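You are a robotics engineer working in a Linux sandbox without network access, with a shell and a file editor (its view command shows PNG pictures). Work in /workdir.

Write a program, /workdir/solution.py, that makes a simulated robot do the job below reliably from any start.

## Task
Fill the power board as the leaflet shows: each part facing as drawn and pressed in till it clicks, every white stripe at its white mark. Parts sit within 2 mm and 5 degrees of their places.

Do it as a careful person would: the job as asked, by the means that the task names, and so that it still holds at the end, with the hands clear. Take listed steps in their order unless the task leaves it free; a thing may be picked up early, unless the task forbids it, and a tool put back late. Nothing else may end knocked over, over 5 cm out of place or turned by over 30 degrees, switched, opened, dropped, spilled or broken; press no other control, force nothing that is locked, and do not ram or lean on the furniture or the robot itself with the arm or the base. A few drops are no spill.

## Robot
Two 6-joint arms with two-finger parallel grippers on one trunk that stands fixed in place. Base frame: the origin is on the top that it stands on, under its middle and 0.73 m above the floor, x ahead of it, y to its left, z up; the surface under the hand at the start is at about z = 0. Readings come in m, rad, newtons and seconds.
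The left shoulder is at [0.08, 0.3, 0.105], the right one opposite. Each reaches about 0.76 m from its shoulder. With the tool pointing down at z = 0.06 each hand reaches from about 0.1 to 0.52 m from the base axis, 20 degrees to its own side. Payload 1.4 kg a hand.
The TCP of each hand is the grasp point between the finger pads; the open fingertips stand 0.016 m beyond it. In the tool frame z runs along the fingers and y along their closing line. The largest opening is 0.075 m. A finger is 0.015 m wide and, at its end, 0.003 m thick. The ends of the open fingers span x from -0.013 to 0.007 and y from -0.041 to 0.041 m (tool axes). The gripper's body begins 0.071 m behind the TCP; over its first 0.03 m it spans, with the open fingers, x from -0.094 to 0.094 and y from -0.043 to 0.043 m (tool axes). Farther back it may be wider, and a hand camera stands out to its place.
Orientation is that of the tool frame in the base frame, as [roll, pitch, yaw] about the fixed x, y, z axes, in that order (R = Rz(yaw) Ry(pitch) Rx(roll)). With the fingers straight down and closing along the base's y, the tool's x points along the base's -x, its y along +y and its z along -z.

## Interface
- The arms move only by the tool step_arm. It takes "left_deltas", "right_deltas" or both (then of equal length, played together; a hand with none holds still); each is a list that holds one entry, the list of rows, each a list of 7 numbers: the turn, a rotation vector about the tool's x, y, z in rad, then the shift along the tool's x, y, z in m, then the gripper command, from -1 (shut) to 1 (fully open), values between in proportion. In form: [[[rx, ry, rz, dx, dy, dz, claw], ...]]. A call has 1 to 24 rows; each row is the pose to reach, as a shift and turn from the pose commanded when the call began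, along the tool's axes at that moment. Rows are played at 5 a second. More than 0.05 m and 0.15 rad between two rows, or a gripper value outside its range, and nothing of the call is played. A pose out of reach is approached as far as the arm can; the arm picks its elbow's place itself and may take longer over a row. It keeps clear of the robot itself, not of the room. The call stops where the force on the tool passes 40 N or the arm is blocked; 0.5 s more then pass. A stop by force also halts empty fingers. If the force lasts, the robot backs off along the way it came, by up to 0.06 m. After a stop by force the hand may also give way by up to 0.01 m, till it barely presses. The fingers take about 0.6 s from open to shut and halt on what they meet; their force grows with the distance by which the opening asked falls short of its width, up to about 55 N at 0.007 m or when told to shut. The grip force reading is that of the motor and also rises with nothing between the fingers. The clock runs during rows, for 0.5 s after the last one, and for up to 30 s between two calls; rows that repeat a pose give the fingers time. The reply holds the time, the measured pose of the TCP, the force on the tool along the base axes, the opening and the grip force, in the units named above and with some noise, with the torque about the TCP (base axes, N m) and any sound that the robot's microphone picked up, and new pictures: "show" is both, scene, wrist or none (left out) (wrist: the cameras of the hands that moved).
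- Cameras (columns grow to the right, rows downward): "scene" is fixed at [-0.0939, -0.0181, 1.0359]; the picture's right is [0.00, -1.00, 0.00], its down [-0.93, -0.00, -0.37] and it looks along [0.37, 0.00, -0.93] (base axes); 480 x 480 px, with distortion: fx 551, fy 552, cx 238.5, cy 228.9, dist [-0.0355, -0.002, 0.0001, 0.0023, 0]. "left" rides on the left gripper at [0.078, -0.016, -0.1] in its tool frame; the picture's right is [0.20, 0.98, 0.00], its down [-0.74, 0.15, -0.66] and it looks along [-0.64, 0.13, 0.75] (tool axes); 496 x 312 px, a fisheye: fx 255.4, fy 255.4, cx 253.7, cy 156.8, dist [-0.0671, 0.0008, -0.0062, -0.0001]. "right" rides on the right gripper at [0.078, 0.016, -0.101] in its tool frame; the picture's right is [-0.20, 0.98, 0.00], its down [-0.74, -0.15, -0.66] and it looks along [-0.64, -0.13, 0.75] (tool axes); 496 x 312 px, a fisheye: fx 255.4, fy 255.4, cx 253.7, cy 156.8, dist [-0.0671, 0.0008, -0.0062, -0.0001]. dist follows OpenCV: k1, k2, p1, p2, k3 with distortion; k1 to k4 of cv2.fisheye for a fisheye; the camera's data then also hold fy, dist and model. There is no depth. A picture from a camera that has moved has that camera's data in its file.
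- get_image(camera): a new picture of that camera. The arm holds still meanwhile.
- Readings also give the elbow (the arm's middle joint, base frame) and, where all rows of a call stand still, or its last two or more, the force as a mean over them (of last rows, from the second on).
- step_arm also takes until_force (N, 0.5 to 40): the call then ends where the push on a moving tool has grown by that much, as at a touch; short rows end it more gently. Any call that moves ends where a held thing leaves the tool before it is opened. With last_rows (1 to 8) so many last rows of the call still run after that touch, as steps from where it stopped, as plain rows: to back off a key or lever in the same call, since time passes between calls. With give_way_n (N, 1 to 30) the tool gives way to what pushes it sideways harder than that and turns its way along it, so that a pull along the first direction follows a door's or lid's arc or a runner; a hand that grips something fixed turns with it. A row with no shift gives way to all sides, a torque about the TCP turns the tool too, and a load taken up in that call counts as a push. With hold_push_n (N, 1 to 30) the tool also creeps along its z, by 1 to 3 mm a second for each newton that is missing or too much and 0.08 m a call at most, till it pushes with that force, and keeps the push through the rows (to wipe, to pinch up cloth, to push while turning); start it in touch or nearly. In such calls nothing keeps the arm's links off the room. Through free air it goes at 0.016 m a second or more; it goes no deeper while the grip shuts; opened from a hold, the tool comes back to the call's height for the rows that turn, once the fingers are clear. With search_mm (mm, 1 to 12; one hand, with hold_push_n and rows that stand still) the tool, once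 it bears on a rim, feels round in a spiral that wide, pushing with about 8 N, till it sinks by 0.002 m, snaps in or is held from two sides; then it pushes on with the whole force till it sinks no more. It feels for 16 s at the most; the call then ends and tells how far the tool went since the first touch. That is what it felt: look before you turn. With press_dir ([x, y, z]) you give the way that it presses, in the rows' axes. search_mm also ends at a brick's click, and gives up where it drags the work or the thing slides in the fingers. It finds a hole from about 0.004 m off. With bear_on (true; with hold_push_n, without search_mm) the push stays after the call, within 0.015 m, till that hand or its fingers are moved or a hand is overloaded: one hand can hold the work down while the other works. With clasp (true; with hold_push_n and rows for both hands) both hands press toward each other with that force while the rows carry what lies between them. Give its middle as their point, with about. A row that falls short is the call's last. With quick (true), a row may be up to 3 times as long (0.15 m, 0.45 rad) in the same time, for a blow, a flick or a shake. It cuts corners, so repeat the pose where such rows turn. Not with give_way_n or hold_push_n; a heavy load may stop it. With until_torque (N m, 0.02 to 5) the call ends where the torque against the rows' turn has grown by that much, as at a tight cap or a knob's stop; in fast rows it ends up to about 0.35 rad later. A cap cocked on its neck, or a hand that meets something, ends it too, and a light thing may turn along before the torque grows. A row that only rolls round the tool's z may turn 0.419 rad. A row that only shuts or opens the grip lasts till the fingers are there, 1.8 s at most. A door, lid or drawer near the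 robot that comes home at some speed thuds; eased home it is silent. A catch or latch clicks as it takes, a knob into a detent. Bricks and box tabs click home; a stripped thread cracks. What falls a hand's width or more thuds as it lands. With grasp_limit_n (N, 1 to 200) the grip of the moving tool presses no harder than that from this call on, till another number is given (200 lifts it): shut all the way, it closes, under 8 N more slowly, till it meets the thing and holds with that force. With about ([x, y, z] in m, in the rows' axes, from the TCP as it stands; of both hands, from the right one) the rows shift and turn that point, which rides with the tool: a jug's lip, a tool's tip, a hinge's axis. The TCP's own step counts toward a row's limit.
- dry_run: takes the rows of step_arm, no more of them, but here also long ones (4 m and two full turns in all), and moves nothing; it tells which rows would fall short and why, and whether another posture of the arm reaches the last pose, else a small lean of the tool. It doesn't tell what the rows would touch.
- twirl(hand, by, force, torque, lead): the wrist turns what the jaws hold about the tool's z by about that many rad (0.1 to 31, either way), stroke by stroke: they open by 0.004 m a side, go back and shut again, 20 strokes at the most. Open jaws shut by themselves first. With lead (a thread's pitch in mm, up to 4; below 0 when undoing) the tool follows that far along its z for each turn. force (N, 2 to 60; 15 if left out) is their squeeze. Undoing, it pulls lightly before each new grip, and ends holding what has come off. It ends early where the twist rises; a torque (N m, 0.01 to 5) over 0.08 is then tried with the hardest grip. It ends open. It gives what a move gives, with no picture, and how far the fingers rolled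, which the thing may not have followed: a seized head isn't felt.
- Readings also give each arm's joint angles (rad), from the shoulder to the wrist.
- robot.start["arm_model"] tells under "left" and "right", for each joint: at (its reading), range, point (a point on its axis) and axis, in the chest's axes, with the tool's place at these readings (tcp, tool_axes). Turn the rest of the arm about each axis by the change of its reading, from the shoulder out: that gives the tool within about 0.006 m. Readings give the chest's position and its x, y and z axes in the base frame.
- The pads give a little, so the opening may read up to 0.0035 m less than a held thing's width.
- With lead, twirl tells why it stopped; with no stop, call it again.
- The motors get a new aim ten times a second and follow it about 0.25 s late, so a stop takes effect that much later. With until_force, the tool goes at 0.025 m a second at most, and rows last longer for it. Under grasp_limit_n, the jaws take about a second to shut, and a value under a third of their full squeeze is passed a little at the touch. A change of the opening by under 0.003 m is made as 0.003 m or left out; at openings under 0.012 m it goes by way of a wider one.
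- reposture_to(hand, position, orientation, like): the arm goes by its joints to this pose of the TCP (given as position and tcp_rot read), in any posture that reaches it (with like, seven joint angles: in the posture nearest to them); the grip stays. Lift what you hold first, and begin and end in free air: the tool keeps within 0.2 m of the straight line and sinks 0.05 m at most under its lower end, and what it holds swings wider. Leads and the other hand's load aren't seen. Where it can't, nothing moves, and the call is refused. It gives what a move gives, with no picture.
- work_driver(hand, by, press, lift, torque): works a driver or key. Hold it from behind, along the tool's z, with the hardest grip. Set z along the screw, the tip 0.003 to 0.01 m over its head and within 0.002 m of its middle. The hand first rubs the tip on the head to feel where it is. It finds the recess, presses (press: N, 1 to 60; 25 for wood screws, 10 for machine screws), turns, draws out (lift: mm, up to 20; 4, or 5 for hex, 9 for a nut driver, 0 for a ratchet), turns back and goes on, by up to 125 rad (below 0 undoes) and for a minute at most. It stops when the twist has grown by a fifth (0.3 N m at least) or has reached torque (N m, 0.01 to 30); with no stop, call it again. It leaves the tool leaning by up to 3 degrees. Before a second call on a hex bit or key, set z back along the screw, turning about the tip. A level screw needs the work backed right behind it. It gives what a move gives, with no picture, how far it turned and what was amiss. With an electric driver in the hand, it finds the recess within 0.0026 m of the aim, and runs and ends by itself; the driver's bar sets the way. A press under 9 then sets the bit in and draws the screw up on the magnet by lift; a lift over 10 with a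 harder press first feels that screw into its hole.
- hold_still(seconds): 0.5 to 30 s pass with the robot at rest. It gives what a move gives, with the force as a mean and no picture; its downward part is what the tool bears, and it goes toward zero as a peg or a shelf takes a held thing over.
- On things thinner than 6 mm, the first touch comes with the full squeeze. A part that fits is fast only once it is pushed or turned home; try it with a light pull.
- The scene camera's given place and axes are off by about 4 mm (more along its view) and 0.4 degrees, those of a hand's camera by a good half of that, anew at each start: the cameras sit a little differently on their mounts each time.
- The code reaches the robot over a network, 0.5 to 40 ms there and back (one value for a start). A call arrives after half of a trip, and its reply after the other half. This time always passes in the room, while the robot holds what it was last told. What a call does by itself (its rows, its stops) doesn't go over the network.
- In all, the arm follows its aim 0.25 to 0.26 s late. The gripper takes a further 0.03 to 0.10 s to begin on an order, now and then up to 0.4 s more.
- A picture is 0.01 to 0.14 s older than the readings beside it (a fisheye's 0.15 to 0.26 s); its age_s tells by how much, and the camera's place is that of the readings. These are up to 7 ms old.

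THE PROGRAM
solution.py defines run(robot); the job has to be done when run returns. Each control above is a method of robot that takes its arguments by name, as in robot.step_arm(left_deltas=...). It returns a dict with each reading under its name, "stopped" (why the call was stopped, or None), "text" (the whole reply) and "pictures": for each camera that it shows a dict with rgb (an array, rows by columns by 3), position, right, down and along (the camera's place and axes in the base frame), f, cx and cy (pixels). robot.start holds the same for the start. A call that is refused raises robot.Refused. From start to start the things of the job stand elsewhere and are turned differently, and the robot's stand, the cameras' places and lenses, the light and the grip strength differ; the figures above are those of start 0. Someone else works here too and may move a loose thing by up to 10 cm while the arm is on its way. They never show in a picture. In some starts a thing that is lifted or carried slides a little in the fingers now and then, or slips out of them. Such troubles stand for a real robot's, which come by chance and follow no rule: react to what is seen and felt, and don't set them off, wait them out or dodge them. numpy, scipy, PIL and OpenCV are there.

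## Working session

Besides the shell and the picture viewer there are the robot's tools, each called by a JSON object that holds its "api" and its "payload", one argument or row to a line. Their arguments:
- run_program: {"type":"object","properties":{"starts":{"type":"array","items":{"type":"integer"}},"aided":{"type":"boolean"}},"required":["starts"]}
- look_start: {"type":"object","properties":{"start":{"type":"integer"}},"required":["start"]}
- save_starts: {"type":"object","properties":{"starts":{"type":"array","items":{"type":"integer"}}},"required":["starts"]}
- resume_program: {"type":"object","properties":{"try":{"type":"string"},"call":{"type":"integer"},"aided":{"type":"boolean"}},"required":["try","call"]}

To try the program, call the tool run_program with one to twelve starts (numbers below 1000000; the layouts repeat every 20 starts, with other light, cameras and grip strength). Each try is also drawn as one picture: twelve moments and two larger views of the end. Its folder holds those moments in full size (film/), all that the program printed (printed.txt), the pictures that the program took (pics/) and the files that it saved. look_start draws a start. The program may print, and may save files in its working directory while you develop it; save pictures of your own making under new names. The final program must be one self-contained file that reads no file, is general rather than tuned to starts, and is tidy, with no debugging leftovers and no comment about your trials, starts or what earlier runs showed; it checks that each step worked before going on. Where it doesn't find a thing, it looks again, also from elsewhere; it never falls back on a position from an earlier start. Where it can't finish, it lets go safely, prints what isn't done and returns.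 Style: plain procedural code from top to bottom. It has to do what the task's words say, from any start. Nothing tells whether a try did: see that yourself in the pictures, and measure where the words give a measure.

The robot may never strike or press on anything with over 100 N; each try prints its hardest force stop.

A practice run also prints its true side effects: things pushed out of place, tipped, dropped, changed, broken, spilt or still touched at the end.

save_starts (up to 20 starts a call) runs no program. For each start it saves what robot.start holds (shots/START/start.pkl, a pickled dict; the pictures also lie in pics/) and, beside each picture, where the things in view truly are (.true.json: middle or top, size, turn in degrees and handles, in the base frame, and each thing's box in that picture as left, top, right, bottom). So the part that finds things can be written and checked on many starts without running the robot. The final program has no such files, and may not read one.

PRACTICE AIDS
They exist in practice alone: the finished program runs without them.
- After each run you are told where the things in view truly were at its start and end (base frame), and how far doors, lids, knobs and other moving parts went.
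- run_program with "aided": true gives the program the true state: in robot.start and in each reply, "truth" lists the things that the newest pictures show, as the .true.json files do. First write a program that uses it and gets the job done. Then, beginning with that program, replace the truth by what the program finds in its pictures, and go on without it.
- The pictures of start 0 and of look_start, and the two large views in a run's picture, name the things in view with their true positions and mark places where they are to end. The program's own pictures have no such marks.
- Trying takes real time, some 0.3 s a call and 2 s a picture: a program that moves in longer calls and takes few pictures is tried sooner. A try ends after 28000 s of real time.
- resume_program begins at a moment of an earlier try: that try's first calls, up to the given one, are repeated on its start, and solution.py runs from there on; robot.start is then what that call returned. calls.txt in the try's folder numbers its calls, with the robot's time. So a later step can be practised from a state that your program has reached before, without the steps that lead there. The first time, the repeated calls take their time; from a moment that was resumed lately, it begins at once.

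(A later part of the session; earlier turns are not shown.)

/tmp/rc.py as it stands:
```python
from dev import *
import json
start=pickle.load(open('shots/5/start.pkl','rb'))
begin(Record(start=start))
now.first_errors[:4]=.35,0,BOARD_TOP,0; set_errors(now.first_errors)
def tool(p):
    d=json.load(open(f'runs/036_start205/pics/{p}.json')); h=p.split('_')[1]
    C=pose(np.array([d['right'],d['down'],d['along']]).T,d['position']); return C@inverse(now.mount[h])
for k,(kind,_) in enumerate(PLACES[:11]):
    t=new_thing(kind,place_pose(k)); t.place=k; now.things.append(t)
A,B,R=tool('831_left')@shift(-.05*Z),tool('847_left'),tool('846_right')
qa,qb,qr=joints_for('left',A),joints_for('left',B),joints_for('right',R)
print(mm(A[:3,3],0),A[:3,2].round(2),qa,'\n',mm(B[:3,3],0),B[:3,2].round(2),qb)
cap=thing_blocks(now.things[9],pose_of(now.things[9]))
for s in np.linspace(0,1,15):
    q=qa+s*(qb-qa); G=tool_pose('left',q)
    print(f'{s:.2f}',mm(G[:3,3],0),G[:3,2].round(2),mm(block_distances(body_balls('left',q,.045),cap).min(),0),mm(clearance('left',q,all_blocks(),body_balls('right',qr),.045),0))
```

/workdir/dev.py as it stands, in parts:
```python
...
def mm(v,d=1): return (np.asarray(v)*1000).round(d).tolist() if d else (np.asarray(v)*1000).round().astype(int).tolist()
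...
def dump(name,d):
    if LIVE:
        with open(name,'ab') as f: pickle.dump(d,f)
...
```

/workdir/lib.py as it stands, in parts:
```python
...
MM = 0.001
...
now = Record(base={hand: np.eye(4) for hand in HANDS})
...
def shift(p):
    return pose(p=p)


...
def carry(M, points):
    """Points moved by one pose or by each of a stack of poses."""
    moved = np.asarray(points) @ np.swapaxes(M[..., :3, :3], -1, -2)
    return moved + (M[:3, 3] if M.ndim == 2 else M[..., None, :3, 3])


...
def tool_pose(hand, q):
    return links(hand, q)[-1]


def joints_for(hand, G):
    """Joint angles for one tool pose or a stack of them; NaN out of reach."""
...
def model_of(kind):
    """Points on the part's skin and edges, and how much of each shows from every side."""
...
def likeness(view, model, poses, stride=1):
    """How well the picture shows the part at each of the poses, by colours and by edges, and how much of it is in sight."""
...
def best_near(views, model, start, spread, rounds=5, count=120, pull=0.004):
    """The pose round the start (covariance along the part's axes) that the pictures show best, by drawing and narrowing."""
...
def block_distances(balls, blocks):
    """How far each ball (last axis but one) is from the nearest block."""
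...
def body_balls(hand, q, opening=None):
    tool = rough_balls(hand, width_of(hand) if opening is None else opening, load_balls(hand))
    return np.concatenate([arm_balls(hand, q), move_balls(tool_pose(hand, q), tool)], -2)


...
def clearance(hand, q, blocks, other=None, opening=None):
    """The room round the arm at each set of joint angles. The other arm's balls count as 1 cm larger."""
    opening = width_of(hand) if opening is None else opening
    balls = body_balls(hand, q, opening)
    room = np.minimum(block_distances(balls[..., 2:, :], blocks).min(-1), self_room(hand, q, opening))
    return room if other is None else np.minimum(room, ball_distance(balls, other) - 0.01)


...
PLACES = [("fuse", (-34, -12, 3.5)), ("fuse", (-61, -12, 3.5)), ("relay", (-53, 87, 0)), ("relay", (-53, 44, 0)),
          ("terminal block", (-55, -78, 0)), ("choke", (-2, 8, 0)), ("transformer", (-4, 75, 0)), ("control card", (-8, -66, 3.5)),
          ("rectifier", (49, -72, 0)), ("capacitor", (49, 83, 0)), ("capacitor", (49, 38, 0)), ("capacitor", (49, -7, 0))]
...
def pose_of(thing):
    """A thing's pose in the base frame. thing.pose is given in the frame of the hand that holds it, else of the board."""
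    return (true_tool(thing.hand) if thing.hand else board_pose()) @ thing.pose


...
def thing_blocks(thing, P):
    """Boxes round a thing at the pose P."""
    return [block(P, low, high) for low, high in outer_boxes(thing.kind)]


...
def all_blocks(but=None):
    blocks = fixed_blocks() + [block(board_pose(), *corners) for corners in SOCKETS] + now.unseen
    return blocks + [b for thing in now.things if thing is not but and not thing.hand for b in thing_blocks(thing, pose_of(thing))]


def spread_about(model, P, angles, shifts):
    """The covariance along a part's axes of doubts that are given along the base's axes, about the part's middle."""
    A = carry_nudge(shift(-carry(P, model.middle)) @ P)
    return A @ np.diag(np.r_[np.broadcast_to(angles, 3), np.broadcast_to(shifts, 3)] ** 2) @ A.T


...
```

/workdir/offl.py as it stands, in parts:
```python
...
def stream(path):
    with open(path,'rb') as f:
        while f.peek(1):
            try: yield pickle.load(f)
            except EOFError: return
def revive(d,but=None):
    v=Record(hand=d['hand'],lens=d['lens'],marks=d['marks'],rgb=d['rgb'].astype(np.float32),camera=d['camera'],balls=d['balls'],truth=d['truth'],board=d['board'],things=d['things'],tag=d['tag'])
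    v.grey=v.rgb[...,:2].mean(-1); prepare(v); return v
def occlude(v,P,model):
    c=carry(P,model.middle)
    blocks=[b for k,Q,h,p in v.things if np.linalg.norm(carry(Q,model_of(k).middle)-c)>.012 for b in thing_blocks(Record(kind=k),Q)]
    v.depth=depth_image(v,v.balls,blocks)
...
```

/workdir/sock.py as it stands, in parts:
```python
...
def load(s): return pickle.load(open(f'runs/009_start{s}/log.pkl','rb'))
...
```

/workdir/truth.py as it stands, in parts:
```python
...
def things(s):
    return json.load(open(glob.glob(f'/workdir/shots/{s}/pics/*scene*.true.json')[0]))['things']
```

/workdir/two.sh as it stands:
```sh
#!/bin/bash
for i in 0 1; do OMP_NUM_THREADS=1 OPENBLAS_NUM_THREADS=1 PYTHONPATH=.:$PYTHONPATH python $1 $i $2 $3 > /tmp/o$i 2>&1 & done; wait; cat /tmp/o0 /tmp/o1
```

```bash
cd /workdir; cat src/00_head.py
```

```text
"""Fills the power board: finds each part, turns it upright from hand to hand and presses it home."""
from contextlib import suppress
from functools import cache
from itertools import islice
from types import SimpleNamespace as Record

import cv2
import numpy as np
from scipy import ndimage
from scipy.linalg import block_diag
from scipy.spatial import ConvexHull
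from scipy.spatial.transform import Rotation

MM = 0.001
HANDS = ("left", "right")
SIDE = {"left": 1, "right": -1}
OTHER = {"left": "right", "right": "left"}
X, Y, Z = np.eye(3)
now = Record(base={hand: np.eye(4) for hand in HANDS})


# ---------------------------------------------------------------- geometry

def turn(vector):
    return cv2.Rodrigues(np.asarray(vector, float))[0]


def turn_vector(R):
    v = np.array([R[2, 1] - R[1, 2], R[0, 2] - R[2, 0], R[1, 0] - R[0, 1]]) / 2
    sine, cosine = np.linalg.norm(v), (np.trace(R) - 1) / 2
    if cosine < -0.95:
        return Rotation.from_matrix(R).as_rotvec()
    return v * np.arctan2(sine, cosine) / max(sine, 1e-12)


def turns(axis, angles):
    """Rotation matrices about one of the axes 0, 1, 2 for an array of angles."""
    i, j = (axis + 1) % 3, (axis + 2) % 3
    R = np.zeros(np.shape(angles) + (3, 3))
    R[..., axis, axis] = 1
    R[..., i, i] = R[..., j, j] = np.cos(angles)
    R[..., j, i] = np.sin(angles)
    R[..., i, j] = -R[..., j, i]
    return R


def pose(R=np.eye(3), p=(0, 0, 0)):
    R, p = np.asarray(R, float), np.asarray(p, float)
    M = np.zeros(np.broadcast_shapes(R.shape[:-2], p.shape[:-1]) + (4, 4))
    M[..., :3, :3], M[..., :3, 3], M[..., 3, 3] = R, p, 1
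    return M


def shift(p):
    return pose(p=p)


def inverse(M):
    R = np.swapaxes(M[..., :3, :3], -1, -2)
    return pose(R, -(R @ M[..., :3, 3:])[..., 0])


def carry(M, points):
    """Points moved by one pose or by each of a stack of poses."""
    moved = np.asarray(points) @ np.swapaxes(M[..., :3, :3], -1, -2)
    return moved + (M[:3, 3] if M.ndim == 2 else M[..., None, :3, 3])


def nudge(v):
    return pose(turn(v[:3]), v[3:])


def gap(A, B):
    """The turn and shift that lead from pose A to pose B, along A's axes."""
    D = inverse(A) @ B
    return np.r_[turn_vector(D[:3, :3]), D[:3, 3]]


def carry_nudge(M):
    """The matrix that takes a small nudge of a frame into the nudge of a pose M that rides on it."""
    R = M[:3, :3].T
    return np.block([[R, np.zeros((3, 3))], [R @ np.cross(np.eye(3), M[:3, 3]).T, R]])


def unit(v):
    v = np.asarray(v, float)
    return v / (np.linalg.norm(v, axis=-1, keepdims=True) + 1e-12)


def frame(z, x):
    z = unit(z)
    x = unit(x - z * np.sum(x * z, -1, keepdims=True))
    return np.stack(np.broadcast_arrays(x, np.cross(z, x), z), -1)


def grid(*values):
    """Every combination of the values, one array for each argument."""
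    return [a.ravel() for a in np.meshgrid(*values, indexing="ij")]


# ---------------------------------------------------------------- arm kinematics

LIMITS = np.array([[-2.583, 3.019], [-1.535, 2.059], [0.035, 3.054], [-1.535, 1.535], [0.035, 3.106], [-2.059, 2.059]])
UPPER_ARM, FOREARM, WRIST, TOOL = 0.264, np.array([0.245, 0, 0.06]), 0.074, np.array([0.044, 0, 0.16626])


def shoulder(hand):
    return np.array([0.06, 0.3 * SIDE[hand], 0.1048])


def links(hand, q):
    """The frames of the six joints and of the tool."""
    s, q = SIDE[hand], np.asarray(q)
    steps = [now.base[hand] @ pose(turns(2, -s * q[..., 0]), shoulder(hand)),
             pose(turns(1, q[..., 1]), [0.02, 0, 0]),
             pose(turns(1, q[..., 2] - np.pi / 2), [0, 0, UPPER_ARM]),
             pose(turns(1, q[..., 3]), FOREARM),
             pose(turns(2, s * (q[..., 4] - np.pi / 2)), [WRIST, 0, 0]),
             pose(turns(1, np.pi / 2) @ turns(2, -s * q[..., 5])),
             shift(TOOL)]
    frames = steps[:1]
    for step in steps[1:]:
        frames.append(frames[-1] @ step)
    return frames


def tool_pose(hand, q):
    return links(hand, q)[-1]


def joints_for(hand, G):
    """Joint angles for one tool pose or a stack of them; NaN out of reach."""
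    s, G = SIDE[hand], inverse(now.base[hand]) @ G
    wrist = G[..., :3, 3] - G[..., :3, :3] @ TOOL - shoulder(hand)
    heading = np.arctan2(wrist[..., 1], wrist[..., 0])
    R = turns(2, -heading) @ G[..., :3, :3]
    pitch, yaw = np.arctan2(-R[..., 2, 2], R[..., 0, 2]), np.arcsin(np.clip(R[..., 1, 2], -1, 1))
    pitch = np.where(pitch < -np.pi / 2, pitch + 2 * np.pi, pitch)
    out = np.hypot(wrist[..., 0], wrist[..., 1]) - 0.02 - WRIST * np.cos(pitch)
    up = wrist[..., 2] + WRIST * np.sin(pitch)
    span = np.hypot(out, up)
    cosine = (span ** 2 + UPPER_ARM ** 2 - FOREARM @ FOREARM) / (2 * span * UPPER_ARM)
    upper = np.arctan2(up, out) + np.arccos(np.where(abs(cosine) < 1, cosine, np.nan))
    fore = np.arctan2(up - UPPER_ARM * np.sin(upper), out - UPPER_ARM * np.cos(upper)) - np.arctan2(FOREARM[2], FOREARM[0])
    rest = np.swapaxes(turns(1, pitch) @ turns(2, yaw) @ turns(1, np.pi / 2), -1, -2) @ R
    roll = np.arctan2(rest[..., 1, 0], rest[..., 0, 0])
    return np.stack([-s * heading, np.pi / 2 - upper, upper - fore, pitch + fore, np.pi / 2 + s * yaw, -s * roll], -1)


def jacobian(hand, q, at):
    """How the joints turn and shift a frame that rides on the tool, along that frame's axes."""
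    s, frames = SIDE[hand], links(hand, q)
    axes = np.array([k * F[:3, i] for F, i, k in zip(frames, (2, 1, 1, 1, 2, 2), (-s, 1, 1, 1, s, -s))])
    arms = at[:3, 3] - np.array([F[:3, 3] for F in frames[:6]])
    return np.r_[(axes @ at[:3, :3]).T, (np.cross(axes, arms) @ at[:3, :3]).T]


# ---------------------------------------------------------------- cameras

def given_place(picture):
    return pose(frame(picture["along"], np.asarray(picture["right"])), picture["position"])


def project(lens, P):
    """Pixels of points that are given in the camera's frame."""
    k, x, y, z = lens["dist"], P[..., 0], P[..., 1], P[..., 2]
    if lens["model"] == "fisheye":
        r = np.hypot(x, y) + 1e-12
        t = np.arctan2(r, z)
        t2 = t * t
        s = np.where(t < 1.25, t * (1 + t2 * (k[0] + t2 * (k[1] + t2 * (k[2] + t2 * k[3])))), 9) / r
        x, y = s * x, s * y
    else:
        z = np.maximum(z, 1e-3)
        x, y = x / z, y / z
        r2 = np.minimum(x * x + y * y, 2)
        s = 1 + r2 * (k[0] + r2 * (k[1] + r2 * k[4]))
        x, y = x * s + 2 * k[2] * x * y + k[3] * (r2 + 2 * x * x), y * s + k[2] * (r2 + 2 * y * y) + 2 * k[3] * x * y
    return np.stack([lens["cx"] + lens["f"] * x, lens["cy"] + lens["fy"] * y], -1)


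def rays(lens, pixels):
    """Unit directions, in the camera's frame, in which the pixels look."""
    k = lens["dist"]
    x, y = (pixels[..., 0] - lens["cx"]) / lens["f"], (pixels[..., 1] - lens["cy"]) / lens["fy"]
    d = t = np.hypot(x, y) + 1e-12
    for _ in range(8):
        t2 = np.minimum(t * t, 1.8)
        t = d / (1 + t2 * (k[0] + t2 * (k[1] + (t2 * (k[2] + t2 * k[3]) if lens["model"] == "fisheye" else 0))))
    if lens["model"] != "fisheye":
        t = np.arctan(t)
    return np.stack([np.sin(t) * x / d, np.sin(t) * y / d, np.cos(t)], -1)


def pixel_jacobian(lens, P):
    """How the pixels of points in the camera's frame change as the points move."""
    here = project(lens, P)
    return np.stack([(project(lens, P + 1e-6 * axis) - here) / 1e-6 for axis in np.eye(3)], -1)


def motion_jacobian(points):
    """How points move under a small turn and shift of their frame."""
    J = np.zeros(points.shape + (6,))
    for i, axis in enumerate(np.eye(3)):
        J[..., i], J[..., 3 + i] = np.cross(axis, points), axis
    return J


def sample(image, pixels, how=cv2.INTER_LINEAR):
    """The image's values at an array of pixels; zero outside."""
    flat = np.asarray(pixels, np.float32).reshape(-1, 2)
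    padded = np.zeros((len(flat) // 512 + 1, 512, 2), np.float32)
    padded.reshape(-1, 2)[:len(flat)] = flat
    values = cv2.remap(image, padded, None, how).reshape((-1,) + image.shape[2:])
    return values[:len(flat)].reshape(pixels.shape[:-1] + image.shape[2:])
```

```bash
cd /workdir; cat > /tmp/rc2.py <<'EOF'
exec(open('/tmp/rc.py').read().split("A,B,R=")[0])
A,B=tool('826_left'),tool('831_left')
qa,qb=joints_for('left',A),joints_for('left',B)
print(mm(A[:3,3],0),A[:3,2].round(2),qa,'\n',mm(B[:3,3],0),B[:3,2].round(2),qb)
cap=thing_blocks(now.things[9],pose_of(now.things[9]))
for p in ('816_left','819_left'):
    q=joints_for('left',tool(p)); print(p,mm(tool(p)[:3,3],0),q,mm(block_distances(body_balls('left',q,.045),cap).min(),0))
for s in np.linspace(0,1,21):
    q=qa+s*(qb-qa); G=tool_pose('left',q)
    d=block_distances(body_balls('left',q,.033),cap)
    print(f'{s:.2f}',mm(G[:3,3],0),G[:3,2].round(2),mm(d.min(),0),d.argmin(),mm(clearance('left',q,all_blocks(),None,.033),0))
EOF
PYTHONPATH=.:$PYTHONPATH python /tmp/rc2.py; sed -n 1,3p runs/036_start205/printed.txt
```

```text
[510, 94, 87] [ 0.26  0.18 -0.95] [0.442  0.9622 0.5604 1.4708 1.8385 1.0934] 
 [182, 74, 115] [-0.31 -0.55 -0.77] [ 0.4985 -0.147   2.2695  1.0469  0.875   1.5343]
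816_left [496, 90, 75] [0.4349 0.8191 0.8709 1.2857 1.7587 1.0858] 50
819_left [499, 89, 50] [0.4568 0.8878 0.8443 1.2908 1.8259 1.1117] 47
0.00 [510, 94, 87] [ 0.26  0.18 -0.95] 50 3 30
0.05 [498, 89, 91] [ 0.23  0.14 -0.96] 50 3 39
0.10 [486, 83, 95] [ 0.2   0.1  -0.97] 50 3 49
0.15 [473, 79, 99] [ 0.18  0.06 -0.98] 42 13 42
0.20 [459, 74, 103] [ 0.15  0.02 -0.99] 31 12 31
0.25 [444, 71, 106] [ 0.12 -0.02 -0.99] 22 12 22
0.30 [429, 67, 109] [ 0.09 -0.06 -0.99] 19 12 19
0.35 [413, 65, 112] [ 0.06 -0.1  -0.99] 21 12 21
0.40 [397, 62, 115] [ 0.03 -0.14 -0.99] 23 12 23
0.45 [380, 61, 117] [ 0.   -0.17 -0.98] 28 12 28
0.50 [363, 59, 119] [-0.03 -0.21 -0.98] 36 19 32
0.55 [346, 59, 121] [-0.06 -0.25 -0.97] 42 19 38
0.60 [328, 59, 122] [-0.09 -0.29 -0.95] 50 3 45
0.65 [310, 59, 123] [-0.12 -0.32 -0.94] 50 3 48
0.70 [291, 60, 123] [-0.15 -0.36 -0.92] 50 3 50
0.75 [273, 61, 123] [-0.18 -0.39 -0.9 ] 50 3 50
0.80 [255, 63, 122] [-0.21 -0.43 -0.88] 50 3 50
0.85 [236, 65, 121] [-0.23 -0.46 -0.86] 50 3 50
0.90 [218, 67, 120] [-0.26 -0.49 -0.83] 50 3 50
0.95 [200, 70, 118] [-0.29 -0.52 -0.8 ] 50 3 50
1.00 [182, 74, 115] [-0.31 -0.55 -0.77] 50 3 50
Every part has clicked into its place.
```

```bash
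cd /workdir; cat src/15_sight.py | sed -n 1,112p; cat src/47_finding.py
```

```text
# ---------------------------------------------------------------- finding a part's pose in a picture

def prepare(view):
    """Adds to a view how well each pixel fits each paint, and the way its edges run."""
    log = np.log(cv2.GaussianBlur(view.rgb, (0, 0), 0.5) + 8)
    tone = np.stack([log[..., 0] - log[..., 1], log[..., 2] - log[..., 1], log[..., 1]], -1)
    few = tone[::3, ::3].reshape(-1, 3)
    grey = few[(abs(few[:, :2]).max(1) < 0.22) & (few[:, 2] >= np.percentile(few[:, 2], 55))]
    view.tone = tone - np.float32(np.median(grey, 0) if len(grey) > 50 else [0, 0, 4.9])
    width, counts = np.float32([0.04, 0.04, 0.12]), (80, 80, 40)
    cells = np.ravel_multi_index(tuple(np.moveaxis((view.tone / width + (40, 40, 28)).astype(int), -1, 0)), counts, mode="clip")
    usual = ndimage.gaussian_filter(np.bincount(cells.ravel(), minlength=np.prod(counts)).reshape(counts) / cells.size / width.prod(), 0.8)
    view.usual, view.fits = np.log(usual + 0.03).astype(np.float32).ravel()[cells], {}
    smooth = cv2.GaussianBlur(log, (0, 0), 0.6)
    gx, gy = cv2.Sobel(smooth, cv2.CV_32F, 1, 0) / 8, cv2.Sobel(smooth, cv2.CV_32F, 0, 1) / 8
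    xx, yy, xy = (gx * gx).sum(-1), (gy * gy).sum(-1), (gx * gy).sum(-1)
    view.busy = 4 * cv2.GaussianBlur((xx + yy) / (xx + yy + 0.005), (0, 0), 2)
    view.grain = cv2.GaussianBlur(np.stack([yy - xx, -2 * xy], -1) / (xx + yy + 0.005)[..., None], (0, 0), 0.7)


@cache
def looks_of(paint):
    """The share, mean and spread of each tone that a paint can take: plain, in deep shade, under glare, or in the green of the board."""
    mean, spread = np.reshape(PAINTS[paint], (2, 3))
    light = np.exp(2.2 * (mean[2] + np.r_[mean[0], 0, mean[1]]))
    looks = [(1, mean, spread), (0.15, mean * [1.25, 1.4, 1] - [0, 0, 0.5], spread), (0.1, mean * [0.9, 0.8, 1] - [0, 0, 1], spread)]
    for white in (0.12, 0.35, 0.9, 2):
        red, green, blue = np.log(light + white) / 2.2
        washed = white / (light[1] + white)
        looks.append((0.08, (red - green, blue - green, green), spread * (1 - washed) + np.array([0.07, 0.05, 0.17]) * washed))
    if np.hypot(*mean[:2]) > 0.5:
        looks.append((0.2, mean - [0.33, 0.3, 0], np.clip(spread, 0.13, [0.17, 0.25, 0.3])))
    return looks + [(0.2, (-0.17, -0.05, -0.55), (0.08, 0.04, 0.25))] * (paint == "metal")


def paint_fit(view, paint):
    """The log odds, for each pixel, that it shows this paint."""
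    if paint not in view.fits:
        odds = [np.float32(np.log(share / 15.75 / np.prod(spread))) - (view.tone - np.float32(mean)) ** 2 @ (0.5 / np.float32(spread) ** 2)
                for share, mean, spread in looks_of(paint)]
        view.fits[paint] = np.clip(np.max(odds, 0) - view.usual, -2, 3)
    return view.fits[paint]


def in_sight(view, points):
    """The pixels of points in the camera's frame, and whether nothing known stands before them."""
    pixels = project(view.lens, points)
    return pixels, sample(view.depth, pixels, cv2.INTER_NEAREST) > np.sqrt((points * points).sum(-1)) - 0.002


def likeness(view, model, poses, stride=1):
    """How well the picture shows the part at each of the poses, by colours and by edges, and how much of it is in sight."""
    M = (inverse(view.camera) @ poses).astype(np.float32)
    side = ((inverse(M)[:, :3, 3] - model.middle) @ SIGHT_LINES.T).argmax(1)
    used = np.flatnonzero(model.skin_shown[np.unique(side)].any(0))[::stride]
    pixels, seen = in_sight(view, carry(M, model.skin[used].astype(np.float32)))
    area, colours = model.skin_shown[:, used][side], 0
    for paint in np.unique(model.paint[used]):
        own = model.paint[used] == paint
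        colours += (sample(paint_fit(view, list(PAINTS)[paint]), pixels[:, own]) * area[:, own] * seen[:, own]).sum(1)
    colours, share = colours / area.sum(1).mean(), (area * seen).sum(1) / area.sum(1)
    used = np.flatnonzero(model.edge_shown[np.unique(side)].any(0))[::stride]
    pixels, seen = in_sight(view, carry(M, model.edge[used].astype(np.float32)))
    way = unit(project(view.lens, carry(M, (model.edge + model.along * MM)[used].astype(np.float32))) - pixels)
    grain, length = sample(view.grain, pixels), model.edge_shown[:, used][side]
    edges = grain[..., 0] * (way[..., 0] ** 2 - way[..., 1] ** 2) + grain[..., 1] * 2 * way[..., 0] * way[..., 1]
    return colours / 3 + (edges * length * seen).sum(1) / length.sum(1), share


def marking_matches(view, model, P):
    """For each of the part's markings that would show at the pose P: how well it stands out there (0 to 1), and how much that counts."""
    M = inverse(view.camera) @ P
    corners = project(view.lens, carry(M, model.corners)).clip(0, 500)
    pixels = np.stack(np.meshgrid(*[np.arange(low - 2, high + 3) for low, high in zip(corners.min(0), corners.max(0))]), -1)
    paint, ranges = (values.reshape(pixels.shape[:2]) for values in paints_along(model, M, rays(view.lens, pixels).reshape(-1, 3)))
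    seen = ndimage.binary_erosion((paint >= 0) & (sample(view.depth, pixels, cv2.INTER_NEAREST) > ranges - 0.002), iterations=2)
    tone, ground = sample(view.tone, pixels), model.paints[0]
    for mark in set(model.paints) - {ground}:
        mask = ndimage.gaussian_filter((paint == mark) * 1.0, 1.3)
        near = seen & ndimage.binary_dilation(paint == mark, iterations=5) & ~ndimage.binary_dilation((paint != mark) & (paint != ground) & (paint >= 0))
        if near.sum() > 10:
            contrast = np.subtract(*[list(PAINTS.values())[k][:3] for k in (mark, ground)])
            telling = contrast * [1, 1, 0.1]
            wanted, found = (values - values.mean() for values in (mask[near], tone[near] @ telling / (contrast @ telling)))
            size, overlap = wanted @ wanted + 1e-6, max(wanted @ found, 0)
            yield min(overlap / size, 1) * overlap / np.sqrt(size * (found @ found) + 1e-9), size ** 2 / (size ** 2 + 100)


def marking_score(view, model, P):
    """The log odds that the part's markings stand out from its ground colour where the pose P puts them; zero where none would show."""
    return sum(4.5 * np.tanh((match - 0.5) / 0.3) * weight for match, weight in marking_matches(view, model, P))


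def pin_score(view, model, P):
    """The log odds that thin bright lines show where the pose P puts the part's pins."""
    M, scores = inverse(view.camera) @ P, []
    eye = inverse(M)[:3, 3]
    for points in model.pins:
        pixels, seen = in_sight(view, carry(M, points))
        if seen.all() and not hidden(model, points + 0.002 * unit(eye - points), eye).any():
            along = pixels[-1] - pixels[0]
            profile = sample(view.tone, pixels[:, None] + np.arange(-4.5, 4.6, 0.5)[:, None] * unit(along[::-1] * [1, -1]))[..., 2].mean(0)
            ridge = (profile[5:-5] - np.maximum(profile[:-10], profile[10:])).max()
            scores.append(np.clip((ridge - 0.055) / 0.04, -0.5, 1) * min(np.linalg.norm(along) / 2.5, 1))
    return 1.5 * np.mean(scores) if scores else 0


def tab_scores(view, P):
    """For each turn of a capacitor about its axis, in steps of 10 degrees: the log odds that its white tab bridges the dark rim of its top there."""
    M, (angle, radius) = inverse(view.camera) @ P, grid(np.arange(72) * np.pi / 36, np.arange(12, 15.1, 0.5) * MM)


# ---------------------------------------------------------------- finding the things

# What gives each thing away: its paints, their height over the ground (mm), and how much fine pattern counts. The most striking come first.
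CUES = {"pink pad": (["pink"], 12, 0), "grey pad": (["slate"], 12, 0), "relay": (["blue"], 11, 0), "terminal block": (["orange"], 11, 0),
        "control card": (["red"], 10, 0), "choke": (["winding"], 11, 0.5), "capacitor": (["navy"], 22, 0),
        "transformer": (["yellow", "black"], 22, 0), "rectifier": (["metal"], 18, 1), "fuse": (["cream"], 7, 1)}

# While things are missing, the arms keep this high over the whole bench.
UNSEEN = block(np.eye(4), (0, -700, 0), (600, 700, 55))


def on_ground(spots):
    """The spots, set on the bench or on the pad or board that is there."""
    tops = [(board_pose(), (0.079, 0.121), BOARD_TOP)] + [(pose_of(t), t.model.high[:2], 0.012) for t in now.things if t.kind not in GRIPS]
    return np.c_[spots[:, :2], np.max([top * (abs(carry(inverse(P), spots)[:, :2]) < half).all(1) for P, half, top in tops], 0)]


def sharpness(view, spots):
    """The pixels of the spots, and how well the picture shows each."""
    points = carry(inverse(view.camera), spots)
    pixels, seen = in_sight(view, points)
    return pixels, seen * np.minimum(0.25 / np.linalg.norm(points, axis=1), 1.3) ** 2


def hemmed_in(points):
    """From 0 to 1, how hard the points lie against a fixture, whose edges can look like a part."""
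    return np.clip((0.007 - block_distances(np.insert(points + 0.003 * Z, 3, 0, -1), fixed_blocks()[1:])) / 0.004, 0, 1)


def hints(views, kind):
    """The spots at which the pictures agree most on a patch of this thing's paints, the likeliest first."""
    step, (paints, height, pattern), size = 0.004, CUES[kind], model_of(kind).size
    xs, ys = np.arange(-0.02, 0.66, step), now.errors[1] + np.arange(-0.48, 0.48, step)
    spots = on_ground(np.stack(grid(xs, ys, [0]), -1)) * [1, 1, kind in GRIPS]
    sums = np.zeros((2, len(spots)))
    for view in views:
        pixels, weight = sharpness(view, spots + height * MM * Z)
        sums += [weight * sample(np.max([paint_fit(view, paint) for paint in paints], 0) + pattern * view.busy, pixels), weight]
    radii = np.array([0.17, 0.45] if kind in GRIPS else [0.25, 0.9]) * size / step
    near, far = ((total - 0.1) / (weight + 0.1) for total, weight in (ndimage.gaussian_filter(sums.reshape(2, len(xs), -1), (0, r, r)) for r in radii))
    worth = (near - 0.5 * far).ravel() - 9 * (block_distances(np.c_[spots + height * MM * Z, np.zeros(len(spots))], all_blocks()) < -0.001)
    tops = np.flatnonzero((worth == ndimage.maximum_filter(worth.reshape(len(xs), -1), int(0.5 * size / step) + 1).ravel()) & (worth > 0))
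    tops = tops[hemmed_in(spots[tops] + height * MM * Z) < 1] if len(tops) else tops
    return spots[tops[np.argsort(-worth[tops])]]


def resting_turns(kind):
    """The ways in which a thing can lie."""
    if kind == "fuse" or kind not in GRIPS:
        return np.eye(3)[None]
    if kind == "capacitor":
        return np.concatenate([turns(0, np.pi / 2) @ turns(2, np.arange(8) * np.pi / 4), turns(0, np.array([0, np.pi]))])
    tips = {"transformer": (-139, 139, -92, 92), "choke": (-95, 95)}.get(kind, (-90, 90))
    return np.concatenate([turns(1, np.radians([*tips, 0, 180])), turns(0, np.radians([90, -90]))])


def resting_poses(kind, spots):
    """A thing's poses for every rest and heading, with its middle over each of the spots. Pins sink into a pad."""
    model, rests = model_of(kind), resting_turns(kind)
    r, heading, s = grid(np.arange(len(rests)), np.arange(12 if len(rests) == 1 else 24) * np.pi / 12, np.arange(len(spots)))
    body = model.corners[model.corners[:, 2] >= (0 if abs(spots[0, 2] - 0.012) < 0.001 else -1)] - model.middle
    R = turns(2, heading) @ rests[r]
    return pose(R, spots[s] - R @ model.middle - (rests[:, 2] @ body.T).min(1)[r, None] * Z)


def leaning_poses(kind, spot, blocks, count=30000):
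    """Tilted poses near the spot in which a thing would stay at rest on the blocks there."""
    model, step, origin = model_of(kind), 0.003, spot * [1, 1, 0] - [0.09, 0.09, 0]
    cells = np.stack(grid(np.arange(61), np.arange(61), np.arange(0, 20, 0.5)), -1) * step
    ground = ((block_distances(np.insert(origin + cells, 3, 0, -1), blocks) < 0.0007) * cells[:, 2]).reshape(61, 61, -1).max(-1)
    R, middles = Rotation.random(count, random_state=now.chance).as_matrix(), spot + now.chance.uniform(-0.4, 0.4, (count, 3)) * model.size
    skeleton = np.r_[model.edge[::len(model.edge) // 40], model.corners[np.unique((model.corners @ SIGHT_LINES.T).argmax(0))]]
    arms = (skeleton - model.middle) @ np.swapaxes(R, 1, 2)
    under = ground[tuple(np.moveaxis(((arms + middles[:, None] - origin)[..., :2] / step + 0.5).astype(int), -1, 0))]
    middles[:, 2] = (under - arms[..., 2]).max(1)
    touching = arms[..., 2] + middles[:, 2:] - under < 0.003
    spans = [np.where(touching, arms @ way, -1).max(1) for way in turns(2, np.arange(8) * np.pi / 4)[:, 0]]
    steady = (np.min(spans, 0) > -0.002) & (np.where(touching, under, 0).max(1) > np.where(touching, under, 1).min(1) + 0.004)
    return pose(R, middles - R @ model.middle)[steady & (np.where(touching, under, 1).min(1) < 0.03) & (abs(R[:, 2, 1]) < (0.6 if kind == "fuse" else 1))][:4000]


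def usual_rest(kind, P):
    """A little more likeness for poses in which a thing lies on its broad side."""
    return 0.07 * (abs(P[..., 2, 2]) < 0.5 if kind == "capacitor" else abs(P[..., 2, 0]) > 0.55)


def sunken(model, P):
    """By how much more than 3 mm a thing at each of the poses would reach into the bench, or 6 mm into a fixture."""
    body = np.insert(carry(P, model.corners[model.corners[:, 2] >= 0]), 3, 0, -1)
    return np.maximum(-0.003 - body[..., 2], np.clip(-0.006 - block_distances(body, fixed_blocks()[1:]), 0, 0.008)).max(-1)


def most_promising(views, kind, poses, count):
    """Those of the poses that the pictures show best, each turned unlike the others."""
    scores = np.concatenate([joint_likeness(views, model_of(kind), some, 4) for some in np.array_split(poses, len(poses) // 1000 + 1)]) + usual_rest(kind, poses)
    for _ in range(count):
        P = poses[scores.argmax()]
        scores[np.einsum("nij,ij->n", poses[:, :3, :3], P[:3, :3]) > 2.7] -= 0.3
        yield P


def refined(views, kind, starts, angles, shifts, rounds, toll=0, per_tilt=0):
    """The likeness, less the tolls, and the pose that each of the starts leads to; the best first."""
    model, found, fitted = model_of(kind), [], [b for thing in now.things if thing.place is not None for b in thing_blocks(thing, pose_of(thing))]
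    for start in starts:
        P = best_near(views, model, start, spread_about(model, start, angles, shifts), rounds, 20 * rounds)
        middle = carry(P, model.middle[None])
        tolls = toll + per_tilt * np.linalg.norm(P[2, :3] - start[2, :3]) + 40 * sunken(model, P) + 0.3 * hemmed_in(middle)[0] \
            + (block_distances(np.c_[middle, 0.003], fitted)[0] < 0)
        found.append((joint_likeness(views, model, P[None])[0] + usual_rest(kind, P) - tolls, P))
    return sorted(found, key=lambda pair: -pair[0])


def locate(views, kind, spot, thing=None):
    """The likeness and the pose of a thing that lies near the spot. A known thing is sought more thoroughly, also leaning on its neighbours."""
    step = max(0.12 * model_of(kind).size, 0.005) if kind in GRIPS else 0.015
    steps = np.arange(-3, 4) * 0.75 * step if thing else np.arange(-2, 3) * step if kind not in GRIPS or kind == "control card" else np.arange(-1, 2) * step
    starts = list(most_promising(views, kind, resting_poses(kind, spot + np.stack(grid(steps, steps, [0]), -1)), 16 if thing else 5))
    found = refined(views, kind, starts + ([pose_of(thing)] if thing else []), (0.003, 0.003, 0.12), (0.6 * step, 0.6 * step, 0.001), 4)
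    found += refined(views, kind, [P for _, P in found[:3 * (kind in GRIPS)]], (0.15, 0.15, 0.08), 0.003, 5, 0.02, 0.35)
    if kind == "rectifier":
        found += refined(views, kind, [found[0][1] @ shift(fins * 0.00605 * Y) for fins in (-1, 0, 1)], (0.003, 0.003, 0.03), 0.001, 3)
    if thing and len(leaning := leaning_poses(kind, spot, all_blocks(but=thing))):
        rough = refined(views, kind, most_promising(views, kind, leaning, 12), 0.25, 0.005, 6)
        found += refined(views, kind, [P for _, P in rough[:3]], 0.12, 0.003, 5, 0.12)
    return max(found, key=lambda pair: pair[0])


def best_views(views, kind, spot):
    """The few pictures that show the most of a thing at the spot."""
    around = spot + CUES[kind][1] * MM * Z + np.stack(grid((-1, 0, 1), (-1, 0, 1), [0]), -1) * 0.25 * model_of(kind).size
    worth = np.array([sharpness(view, around)[1].mean() for view in views])
    return [views[k] for k in np.argsort(-worth)[:4] if worth[k] >= 0.25 * worth.max()]


def missing(kind):
    return max(sum(name == kind for name, _ in PLACES), 1) - sum(thing.kind == kind for thing in now.things)


def settle_on(thing, views, P):
    """Gives a loose thing the pose P, or that flip of it which its markings speak for. Parts mostly lie front down."""
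    poses = P @ flips_of(thing.kind)
    thing.odds = 2.0 * (poses[:, 2, 0] > 0.3) * (thing.kind != "capacitor") - 2000 * sunken(thing.model, poses)
    thing.pose = inverse(board_pose()) @ best_flip(views, thing, P)[1]


def refute(thing):
    """Notes that what was taken for a thing has not proved to be one."""
    now.phantoms.append((thing.kind, middle_of(thing)))
    lose(thing)


def times_refuted(kind, spot):
    return sum(name == kind and np.linalg.norm((where - spot)[:2]) < 0.025 for name, where in now.phantoms)


def find_things(views):
    """Adds to the known things those that are missing and show in the pictures."""
    for view in views:
        view.depth = depth_image(view, view.balls, fixed_blocks()[1:] + blocks_in(view))
    for kind in filter(missing, CUES):
        found = []
        for rank, spot in enumerate(hints(views, kind)[:missing(kind) + (6 if kind == "fuse" else 3)]):
            seen = best_views(views, kind, spot)
            score, P = locate(seen, kind, spot)
            found.append((score - 0.03 * max(rank + 1 - missing(kind), 0), P, seen, times_refuted(kind, spot)))
        for score, P, seen, _ in sorted(found, key=lambda candidate: 0.2 * candidate[3] - candidate[0]):
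            thing, taken = new_thing(kind, P), [b for other in now.things if other.kind in GRIPS for b in thing_blocks(other, pose_of(other))]
            if missing(kind) and score > 0.35 and block_distances(np.r_[middle_of(thing), 0.003][None], taken)[0] > 0:
                settle_on(thing, seen, P)
                now.things.append(thing)
                for view in views:
                    view.depth = np.minimum(view.depth, depth_image(view, view.balls[:0], thing_blocks(thing, pose_of(thing))))
        for view in views:
            view.fits.clear()


def search(most, around=(), beyond=0.07):
    """Takes that many pictures of the bench, chiefly round the given points, and finds the missing things in them."""
    now.unseen, spots = [UNSEEN], bench_spots(beyond)
    needs = sum(np.exp(-((spots - point) ** 2).sum(1) / 0.1 ** 2) for point in around) if len(around) else np.ones(len(spots))
    for hand in HANDS:
        park(hand)
    views = [look("scene"), *sweep(spots, needs, most)]
    now.unseen = []
    find_things(views)


def examine(thing):
    """Looks at a loose thing from two sides and fits it anew, or notes that it is not there."""
    spot, earlier, views, score = middle_of(thing), [], [], 0
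    for hand in [HANDS[int(spot[1] < 0)]] * 4 + [HANDS[int(spot[1] >= 0)]] * 2:
        G = vantage(hand, spot[None], np.ones(1), earlier, 0.14)[0] if len(views) < 2 else None
        if G is not None and reach(hand, G):
            earlier.append(true_joints(hand))
            view = look(hand)
            view.depth = depth_image(view, view.balls, fixed_blocks()[1:] + blocks_in(view, thing))
            views += [view] * int(likeness(view, thing.model, pose_of(thing)[None])[1][0] > 0.6)
    if views:
        score, P = locate(views, thing.kind, on_ground(spot[None])[0], thing)
    if score > max(0.45 - 0.05 * times_refuted(thing.kind, spot), 0.3):
        thing.clearness = score
        settle_on(thing, views, P)
    else:
        refute(thing)
```

```bash
cd /workdir; cat refits.py | head -40; cat exv.py | head -30; ls runs | tail -32 | tr '\n' ' '
```

```text
# two.sh refits.py TAG : refit logged fits of a run from perturbed starts -> /tmp/rf_TAG_i.pkl ; python refits.py show TAG...
from offl import *
import sys,glob,collections
if sys.argv[1]=='show':
    for tag in sys.argv[2:]:
        R=[r for i in (0,1) for r in pickle.load(open(f'/tmp/rf_{tag}_{i}.pkl','rb'))]; G=collections.defaultdict(list)
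        for r in R: G[r['kind'][:4],r['where']].append(r)
        print('==',tag)
        for k in sorted(G):
            g=G[k]; e=np.array([r['err'] for r in g])*1000; s=np.array([r['score'] for r in g]); z=np.array([r['null'] for r in g])
            print(*k,len(g),f"err {np.median(e):.1f}/{np.percentile(e,90):.1f} score {np.percentile(s,5):.2f}/{np.median(s):.2f} null {np.median(z):.2f}/{np.percentile(z,95):.2f}",*[f"{r['run']}#{r['i']}:{r['err']*1000:.0f}" for r in g if r['err']>.005][:5])
    sys.exit()
out=[]
for d in sorted(glob.glob('runs/019_start*'))[int(sys.argv[1])::2]:
    F=loads(d+'/fits.pkl'); by=collections.defaultdict(list)
    for i,f in enumerate(F):
        if 'spread' in f: by[f['n']].append((i,f))
    T={}
    for vd in stream(d+'/views.pkl'): T.update({t['name']:t for t in vd['truth']})
    B=true_board(list(T.values())); last=-9
    for n,vd in enumerate(stream(d+'/views.pkl')):
        if n not in by: continue
        if 'offset_from' in vd['tag']:
            if n-last<4: continue
            last=n
        v=revive(vd)
        for i,f in by[n]:
            m=model_of(f['kind']); now.chance=np.random.default_rng(i); c=carry(f['P'],m.middle)
            ts=[t for t in vd['truth'] if KIND.get(t['name'])==f['kind']]
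            if not ts: continue
            tc=min((carry(vd['board']@inverse(B),np.array(t['centre'])) for t in ts),key=lambda x:np.linalg.norm(x-c))
            if np.linalg.norm(tc-carry(f['start'],m.middle))>.012: continue
            occlude(v,f['start'],m); S=f['spread']
            start=f['start']@nudge(np.linalg.cholesky(S)@now.chance.normal(size=6)*.7)
            def go(start):
                near,far=best_near([v],m,start,1.5*S,pull=.012),best_near([v],m,start,9*S,6); w=np.diff(joint_likeness([v],m,np.array([near,far])))[0]>.12
                P=fit_edges([v],m,start,S*(9 if w else 1),far if w else near); return joint_likeness([v],m,P[None])[0],P
            s,P=go(start); a=now.chance.uniform(0,6.3); z=go(shift([.7*m.size*np.cos(a),.7*m.size*np.sin(a),0])@start)[0]
            out.append(dict(run=d.split('start')[1],i=i,kind=f['kind'],where='loose' if 'check' in f['tag'] or 'top' in f['tag'] else 'held' if 'hold_look' in f['tag'] else 'taker',err=np.linalg.norm(carry(P,m.middle)-tc),score=s,null=z,P=P,n=n,d=d,tag=f['tag'],e=tc-carry(P,m.middle)))
pickle.dump(out,open(f'/tmp/rf_{sys.argv[2]}_{sys.argv[1]}.pkl','wb'))
# python exv.py TAG run#i ... : show locate results of exset
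from offl import *
import sys,show
from fv import crop
R={f"{r['run']}#{r['i']}":r for i in (0,1) for r in pickle.load(open(f'/tmp/ex_{sys.argv[1]}_{i}.pkl','rb'))}; ims=[]
for c in stream('/tmp/ex.pkl'):
    k=f"{c['run']}#{c['i']}"
    if k in sys.argv[2:]:
        print(k,c['t'] and (c['t']['centre'],c['t']['yaw'],c['t']['tilt']))
        for v in c['views'][-2:]:
            im=crop(v,R[k],240); cv2.putText(im,f"{k} {R[k]['score']:.2f}",(2,12),0,.42,(255,255,0)); ims.append(im)
show.sheet(ims,4,'a')
031_start118 032_start120 032_start124 032_start125 032_start129 032_start134 032_start135 032_start137 032_start138 033_start129 034_start120 034_start124 034_start125 034_start129 034_start137 035_start144 035_start146 035_start147 035_start148 035_start149 035_start150 035_start152 035_start156 036_start200 036_start201 036_start202 036_start203 036_start205 036_start211 036_start213 036_start214 037_start205 
```

```bash
cd /workdir; cat offl.py; cat two.sh; sed -n 112,167p src/15_sight.py | grep -A16 "def best_near"
```

```text
# offline helpers: rebuild logged views
from dev import *
def stream(path):
    with open(path,'rb') as f:
        while f.peek(1):
            try: yield pickle.load(f)
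            except EOFError: return
def revive(d,but=None):
    v=Record(hand=d['hand'],lens=d['lens'],marks=d['marks'],rgb=d['rgb'].astype(np.float32),camera=d['camera'],balls=d['balls'],truth=d['truth'],board=d['board'],things=d['things'],tag=d['tag'])
    v.grey=v.rgb[...,:2].mean(-1); prepare(v); return v
def occlude(v,P,model):
    c=carry(P,model.middle)
    blocks=[b for k,Q,h,p in v.things if np.linalg.norm(carry(Q,model_of(k).middle)-c)>.012 for b in thing_blocks(Record(kind=k),Q)]
    v.depth=depth_image(v,v.balls,blocks)
def true_flip(v,kind,P):
    """index of the flip of P that agrees with the truth, or None"""
    m=model_of(kind); c=carry(P,m.middle); T=[t for t in v.truth if KIND.get(t['name'])==kind]
    if not T: return None
    t=min(T,key=lambda t:np.linalg.norm(t['centre']-c))
    if np.linalg.norm(t['centre']-c)>.015: return None
    Q=P@flips_of(kind)
    yaw=np.degrees(np.arctan2(-Q[:,1,1],-Q[:,0,1])); tilt=np.degrees(np.arccos(Q[:,2,2].clip(-1,1)))
    e=abs((yaw-t['yaw']+180)%360-180)*np.hypot(Q[:,0,1],Q[:,1,1])+abs(tilt-t['tilt'])*2
    if t['centre'][2]<.024 and abs(t['tilt']-90)<3: e=e+30*(Q[:,2,0]<0)
    o=np.argsort(e)
    return o[0] if e[o[0]]<25 and e[o[1]]-e[o[0]]>20 else None
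def survey(run):
    """views of a logged survey, and the true things"""
    V=[]
    for vd in stream(f"runs/{run.replace('_','_start')}/views.pkl"):
        if not any(w in vd['tag'] for w in('find_board','learn_arm','run','sweep','search')): break
        V.append(vd)
    set_errors(V[-1]['errors']); now.things=[]; now.chance=np.random.default_rng(0); now.unseen=[]; now.lost=[]
    T={}
    for vd in V:
        for t in vd['truth']: T[t['name'],tuple(np.round(t['centre'],2))]=t
    B=true_board(list(T.values())); truth=[]
    for t in T.values():
        if t['name'] in KIND and all(np.linalg.norm(np.subtract(t['centre'],o['centre']))>.01 for o in truth): truth.append(t)
    truth=[Record(kind=KIND[t['name']],t=t,P=board_pose()@inverse(B)@true_pose(t),c=carry(board_pose()@inverse(B),np.array(t['centre']))) for t in truth]
    views=[]
    for vd in V[1:]:
        v=revive(vd); v.camera=board_pose()@inverse(vd['board'])@vd['camera']; v.raw=vd; views.append(v)
    return views,truth
RUNS='017_0 017_4 017_5 017_6 017_7 017_10 018_21 018_22 018_23 018_28 018_29 018_31 018_32 018_33 018_35 018_36 018_38 018_39 019_0 019_21 019_26 019_27 019_4 019_48 019_5 019_50 020_1 020_2 020_3 020_9 020_12 020_15 020_16 020_18'.split()
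#!/bin/bash
for i in 0 1; do OMP_NUM_THREADS=1 OPENBLAS_NUM_THREADS=1 PYTHONPATH=.:$PYTHONPATH python $1 $i $2 $3 > /tmp/o$i 2>&1 & done; wait; cat /tmp/o0 /tmp/o1
def best_near(views, model, start, spread, rounds=5, count=120, pull=0.004):
    """The pose round the start (covariance along the part's axes) that the pictures show best, by drawing and narrowing."""
    trust, mean, scatter = np.linalg.inv(spread), np.zeros(6), spread
    for _ in range(rounds):
        v = mean + now.chance.normal(size=(count, 6)) @ np.linalg.cholesky(scatter).T
        v[0] = mean
        scores = sum(likeness(view, model, start @ nudges(v), 2)[0] for view in views) / len(views) - pull * ((v @ trust) * v).sum(1)
        best = v[np.argsort(-scores)[:count // 10]]
        mean, scatter = best.mean(0), 0.8 * np.cov(best.T) + 0.12 * scatter
    return start @ nudge(mean)


def edge_misses(view, model, M, reach):
    """For the part's edges: how far (pixels) the picture's edges lie from them, how that depends on the pose, and how clear they are."""
    shown = showing_edges(model, inverse(M)[:3, 3])
    points, along = model.edge[shown], model.along[shown]
    pixels, seen = in_sight(view, carry(M, points))
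```

```bash
cd /workdir; cat > /tmp/seat.py <<'EOF'
from offl import *
import sys,glob
out=[]; now.chance=np.random.default_rng(0)
for d in sorted(glob.glob('runs/035_start*')+glob.glob('runs/032_start12*'))[int(sys.argv[1])::2]:
    last=None
    for n,vd in enumerate(stream(d+'/views.pkl')):
        if vd['hand']=='scene' or vd['marks']<4: continue
        if last is not None and any(np.linalg.norm(vd['camera'][:3,3]-c)<.02 for c in last[-4:]): continue
        last=(last or [])+[vd['camera'][:3,3]]
        v=None; placed={p for k,Q,h,p in vd['things'] if p is not None}
        for place,(kind,at) in enumerate(PLACES):
            P=vd['board']@shift(np.array(at)*MM); m=model_of(kind); c=carry(P,m.middle)
            rng=np.linalg.norm(c-vd['camera'][:3,3])
            if rng>.36: continue
            if place not in placed and any(np.linalg.norm(carry(Q,model_of(k).middle)-c)<.03 and p is None for k,Q,h,p in vd['things']): continue
            if place==min(set(range(13))-placed): continue
            if place not in placed and now.chance.random()<.5: continue
            v=v or revive(vd); occlude(v,P,m)
            s0,sh=likeness(v,m,P[None])
            if sh[0]<.3: continue
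            Q=best_near([v],m,P,spread_about(m,P,.01,.0008),2,40); s,sh=likeness(v,m,Q[None])
            up=(vd['camera'][2,3]-c[2])/rng
            out.append((d[5:],n,place,place in placed,s0[0],s[0],sh[0],rng,up,vd['marks'],vd['tag']))
pickle.dump(out,open(f'/tmp/seat{sys.argv[1]}.pkl','wb'))
EOF
time ./two.sh /tmp/seat.py
cat > /tmp/seat_show.py <<'EOF'
import pickle,numpy as np
R=[r for i in (0,1) for r in pickle.load(open(f'/tmp/seat{i}.pkl','rb'))]
for p in range(12):
    line=f'{p:2d}'
    for st in (True,False):
        s=np.array([r[5]/r[6] for r in R if r[2]==p and r[3]==st and r[6]>.5 and r[8]>.45 and r[9]>=6])
        line+=f'  {"in " if st else "out"} n{len(s):3d} '+(' '.join(f'{x:5.2f}' for x in np.percentile(s,[0,2,10,50,90,98,100])) if len(s) else '')
    print(line)
EOF
python /tmp/seat_show.py
```

```text
 0  in  n516  0.01  0.43  0.62  0.88  1.11  1.21  1.35  out n  0 
 1  in  n324 -0.32  0.29  0.58  0.87  1.13  1.27  1.47  out n 82 -0.21 -0.16 -0.08  0.08  0.19  0.26  0.53
 2  in  n309  0.22  0.54  0.86  1.16  1.45  1.54  1.62  out n140 -0.72 -0.64 -0.59 -0.48 -0.22 -0.09 -0.05
 3  in  n309  0.01  0.66  0.85  1.19  1.42  1.50  1.68  out n172 -0.72 -0.67 -0.61 -0.49 -0.29 -0.09 -0.06
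 4  in  n209 -0.06  0.85  1.03  1.21  1.36  1.45  1.55  out n155 -0.75 -0.64 -0.57 -0.49 -0.24 -0.11  0.12
 5  in  n235  0.52  0.63  0.77  0.91  1.01  1.06  1.13  out n216 -0.62 -0.56 -0.51 -0.39 -0.23 -0.15 -0.07
 6  in  n184  0.45  0.60  0.71  0.87  1.02  1.10  1.24  out n236 -0.65 -0.62 -0.57 -0.45 -0.34 -0.30 -0.24
 7  in  n121  0.21  0.34  0.51  0.73  0.99  1.15  1.24  out n178 -0.67 -0.56 -0.50 -0.34 -0.08  0.02  0.15
 8  in  n 63  0.10  0.28  0.33  0.62  0.80  0.87  0.97  out n194 -0.73 -0.69 -0.56 -0.31 -0.11  0.02  0.18
 9  in  n 21  0.29  0.31  0.37  0.65  0.97  1.08  1.09  out n239 -0.79 -0.69 -0.58 -0.41 -0.27 -0.19 -0.07
10  in  n  9 -0.13 -0.12 -0.06  0.51  0.72  0.92  0.97  out n306 -0.65 -0.61 -0.56 -0.40 -0.27 -0.20 -0.07
11  in  n  0   out n322 -0.75 -0.63 -0.56 -0.41 -0.27 -0.21 -0.15
real	2m21.369s
user	4m23.561s
sys	0m1.548s
```

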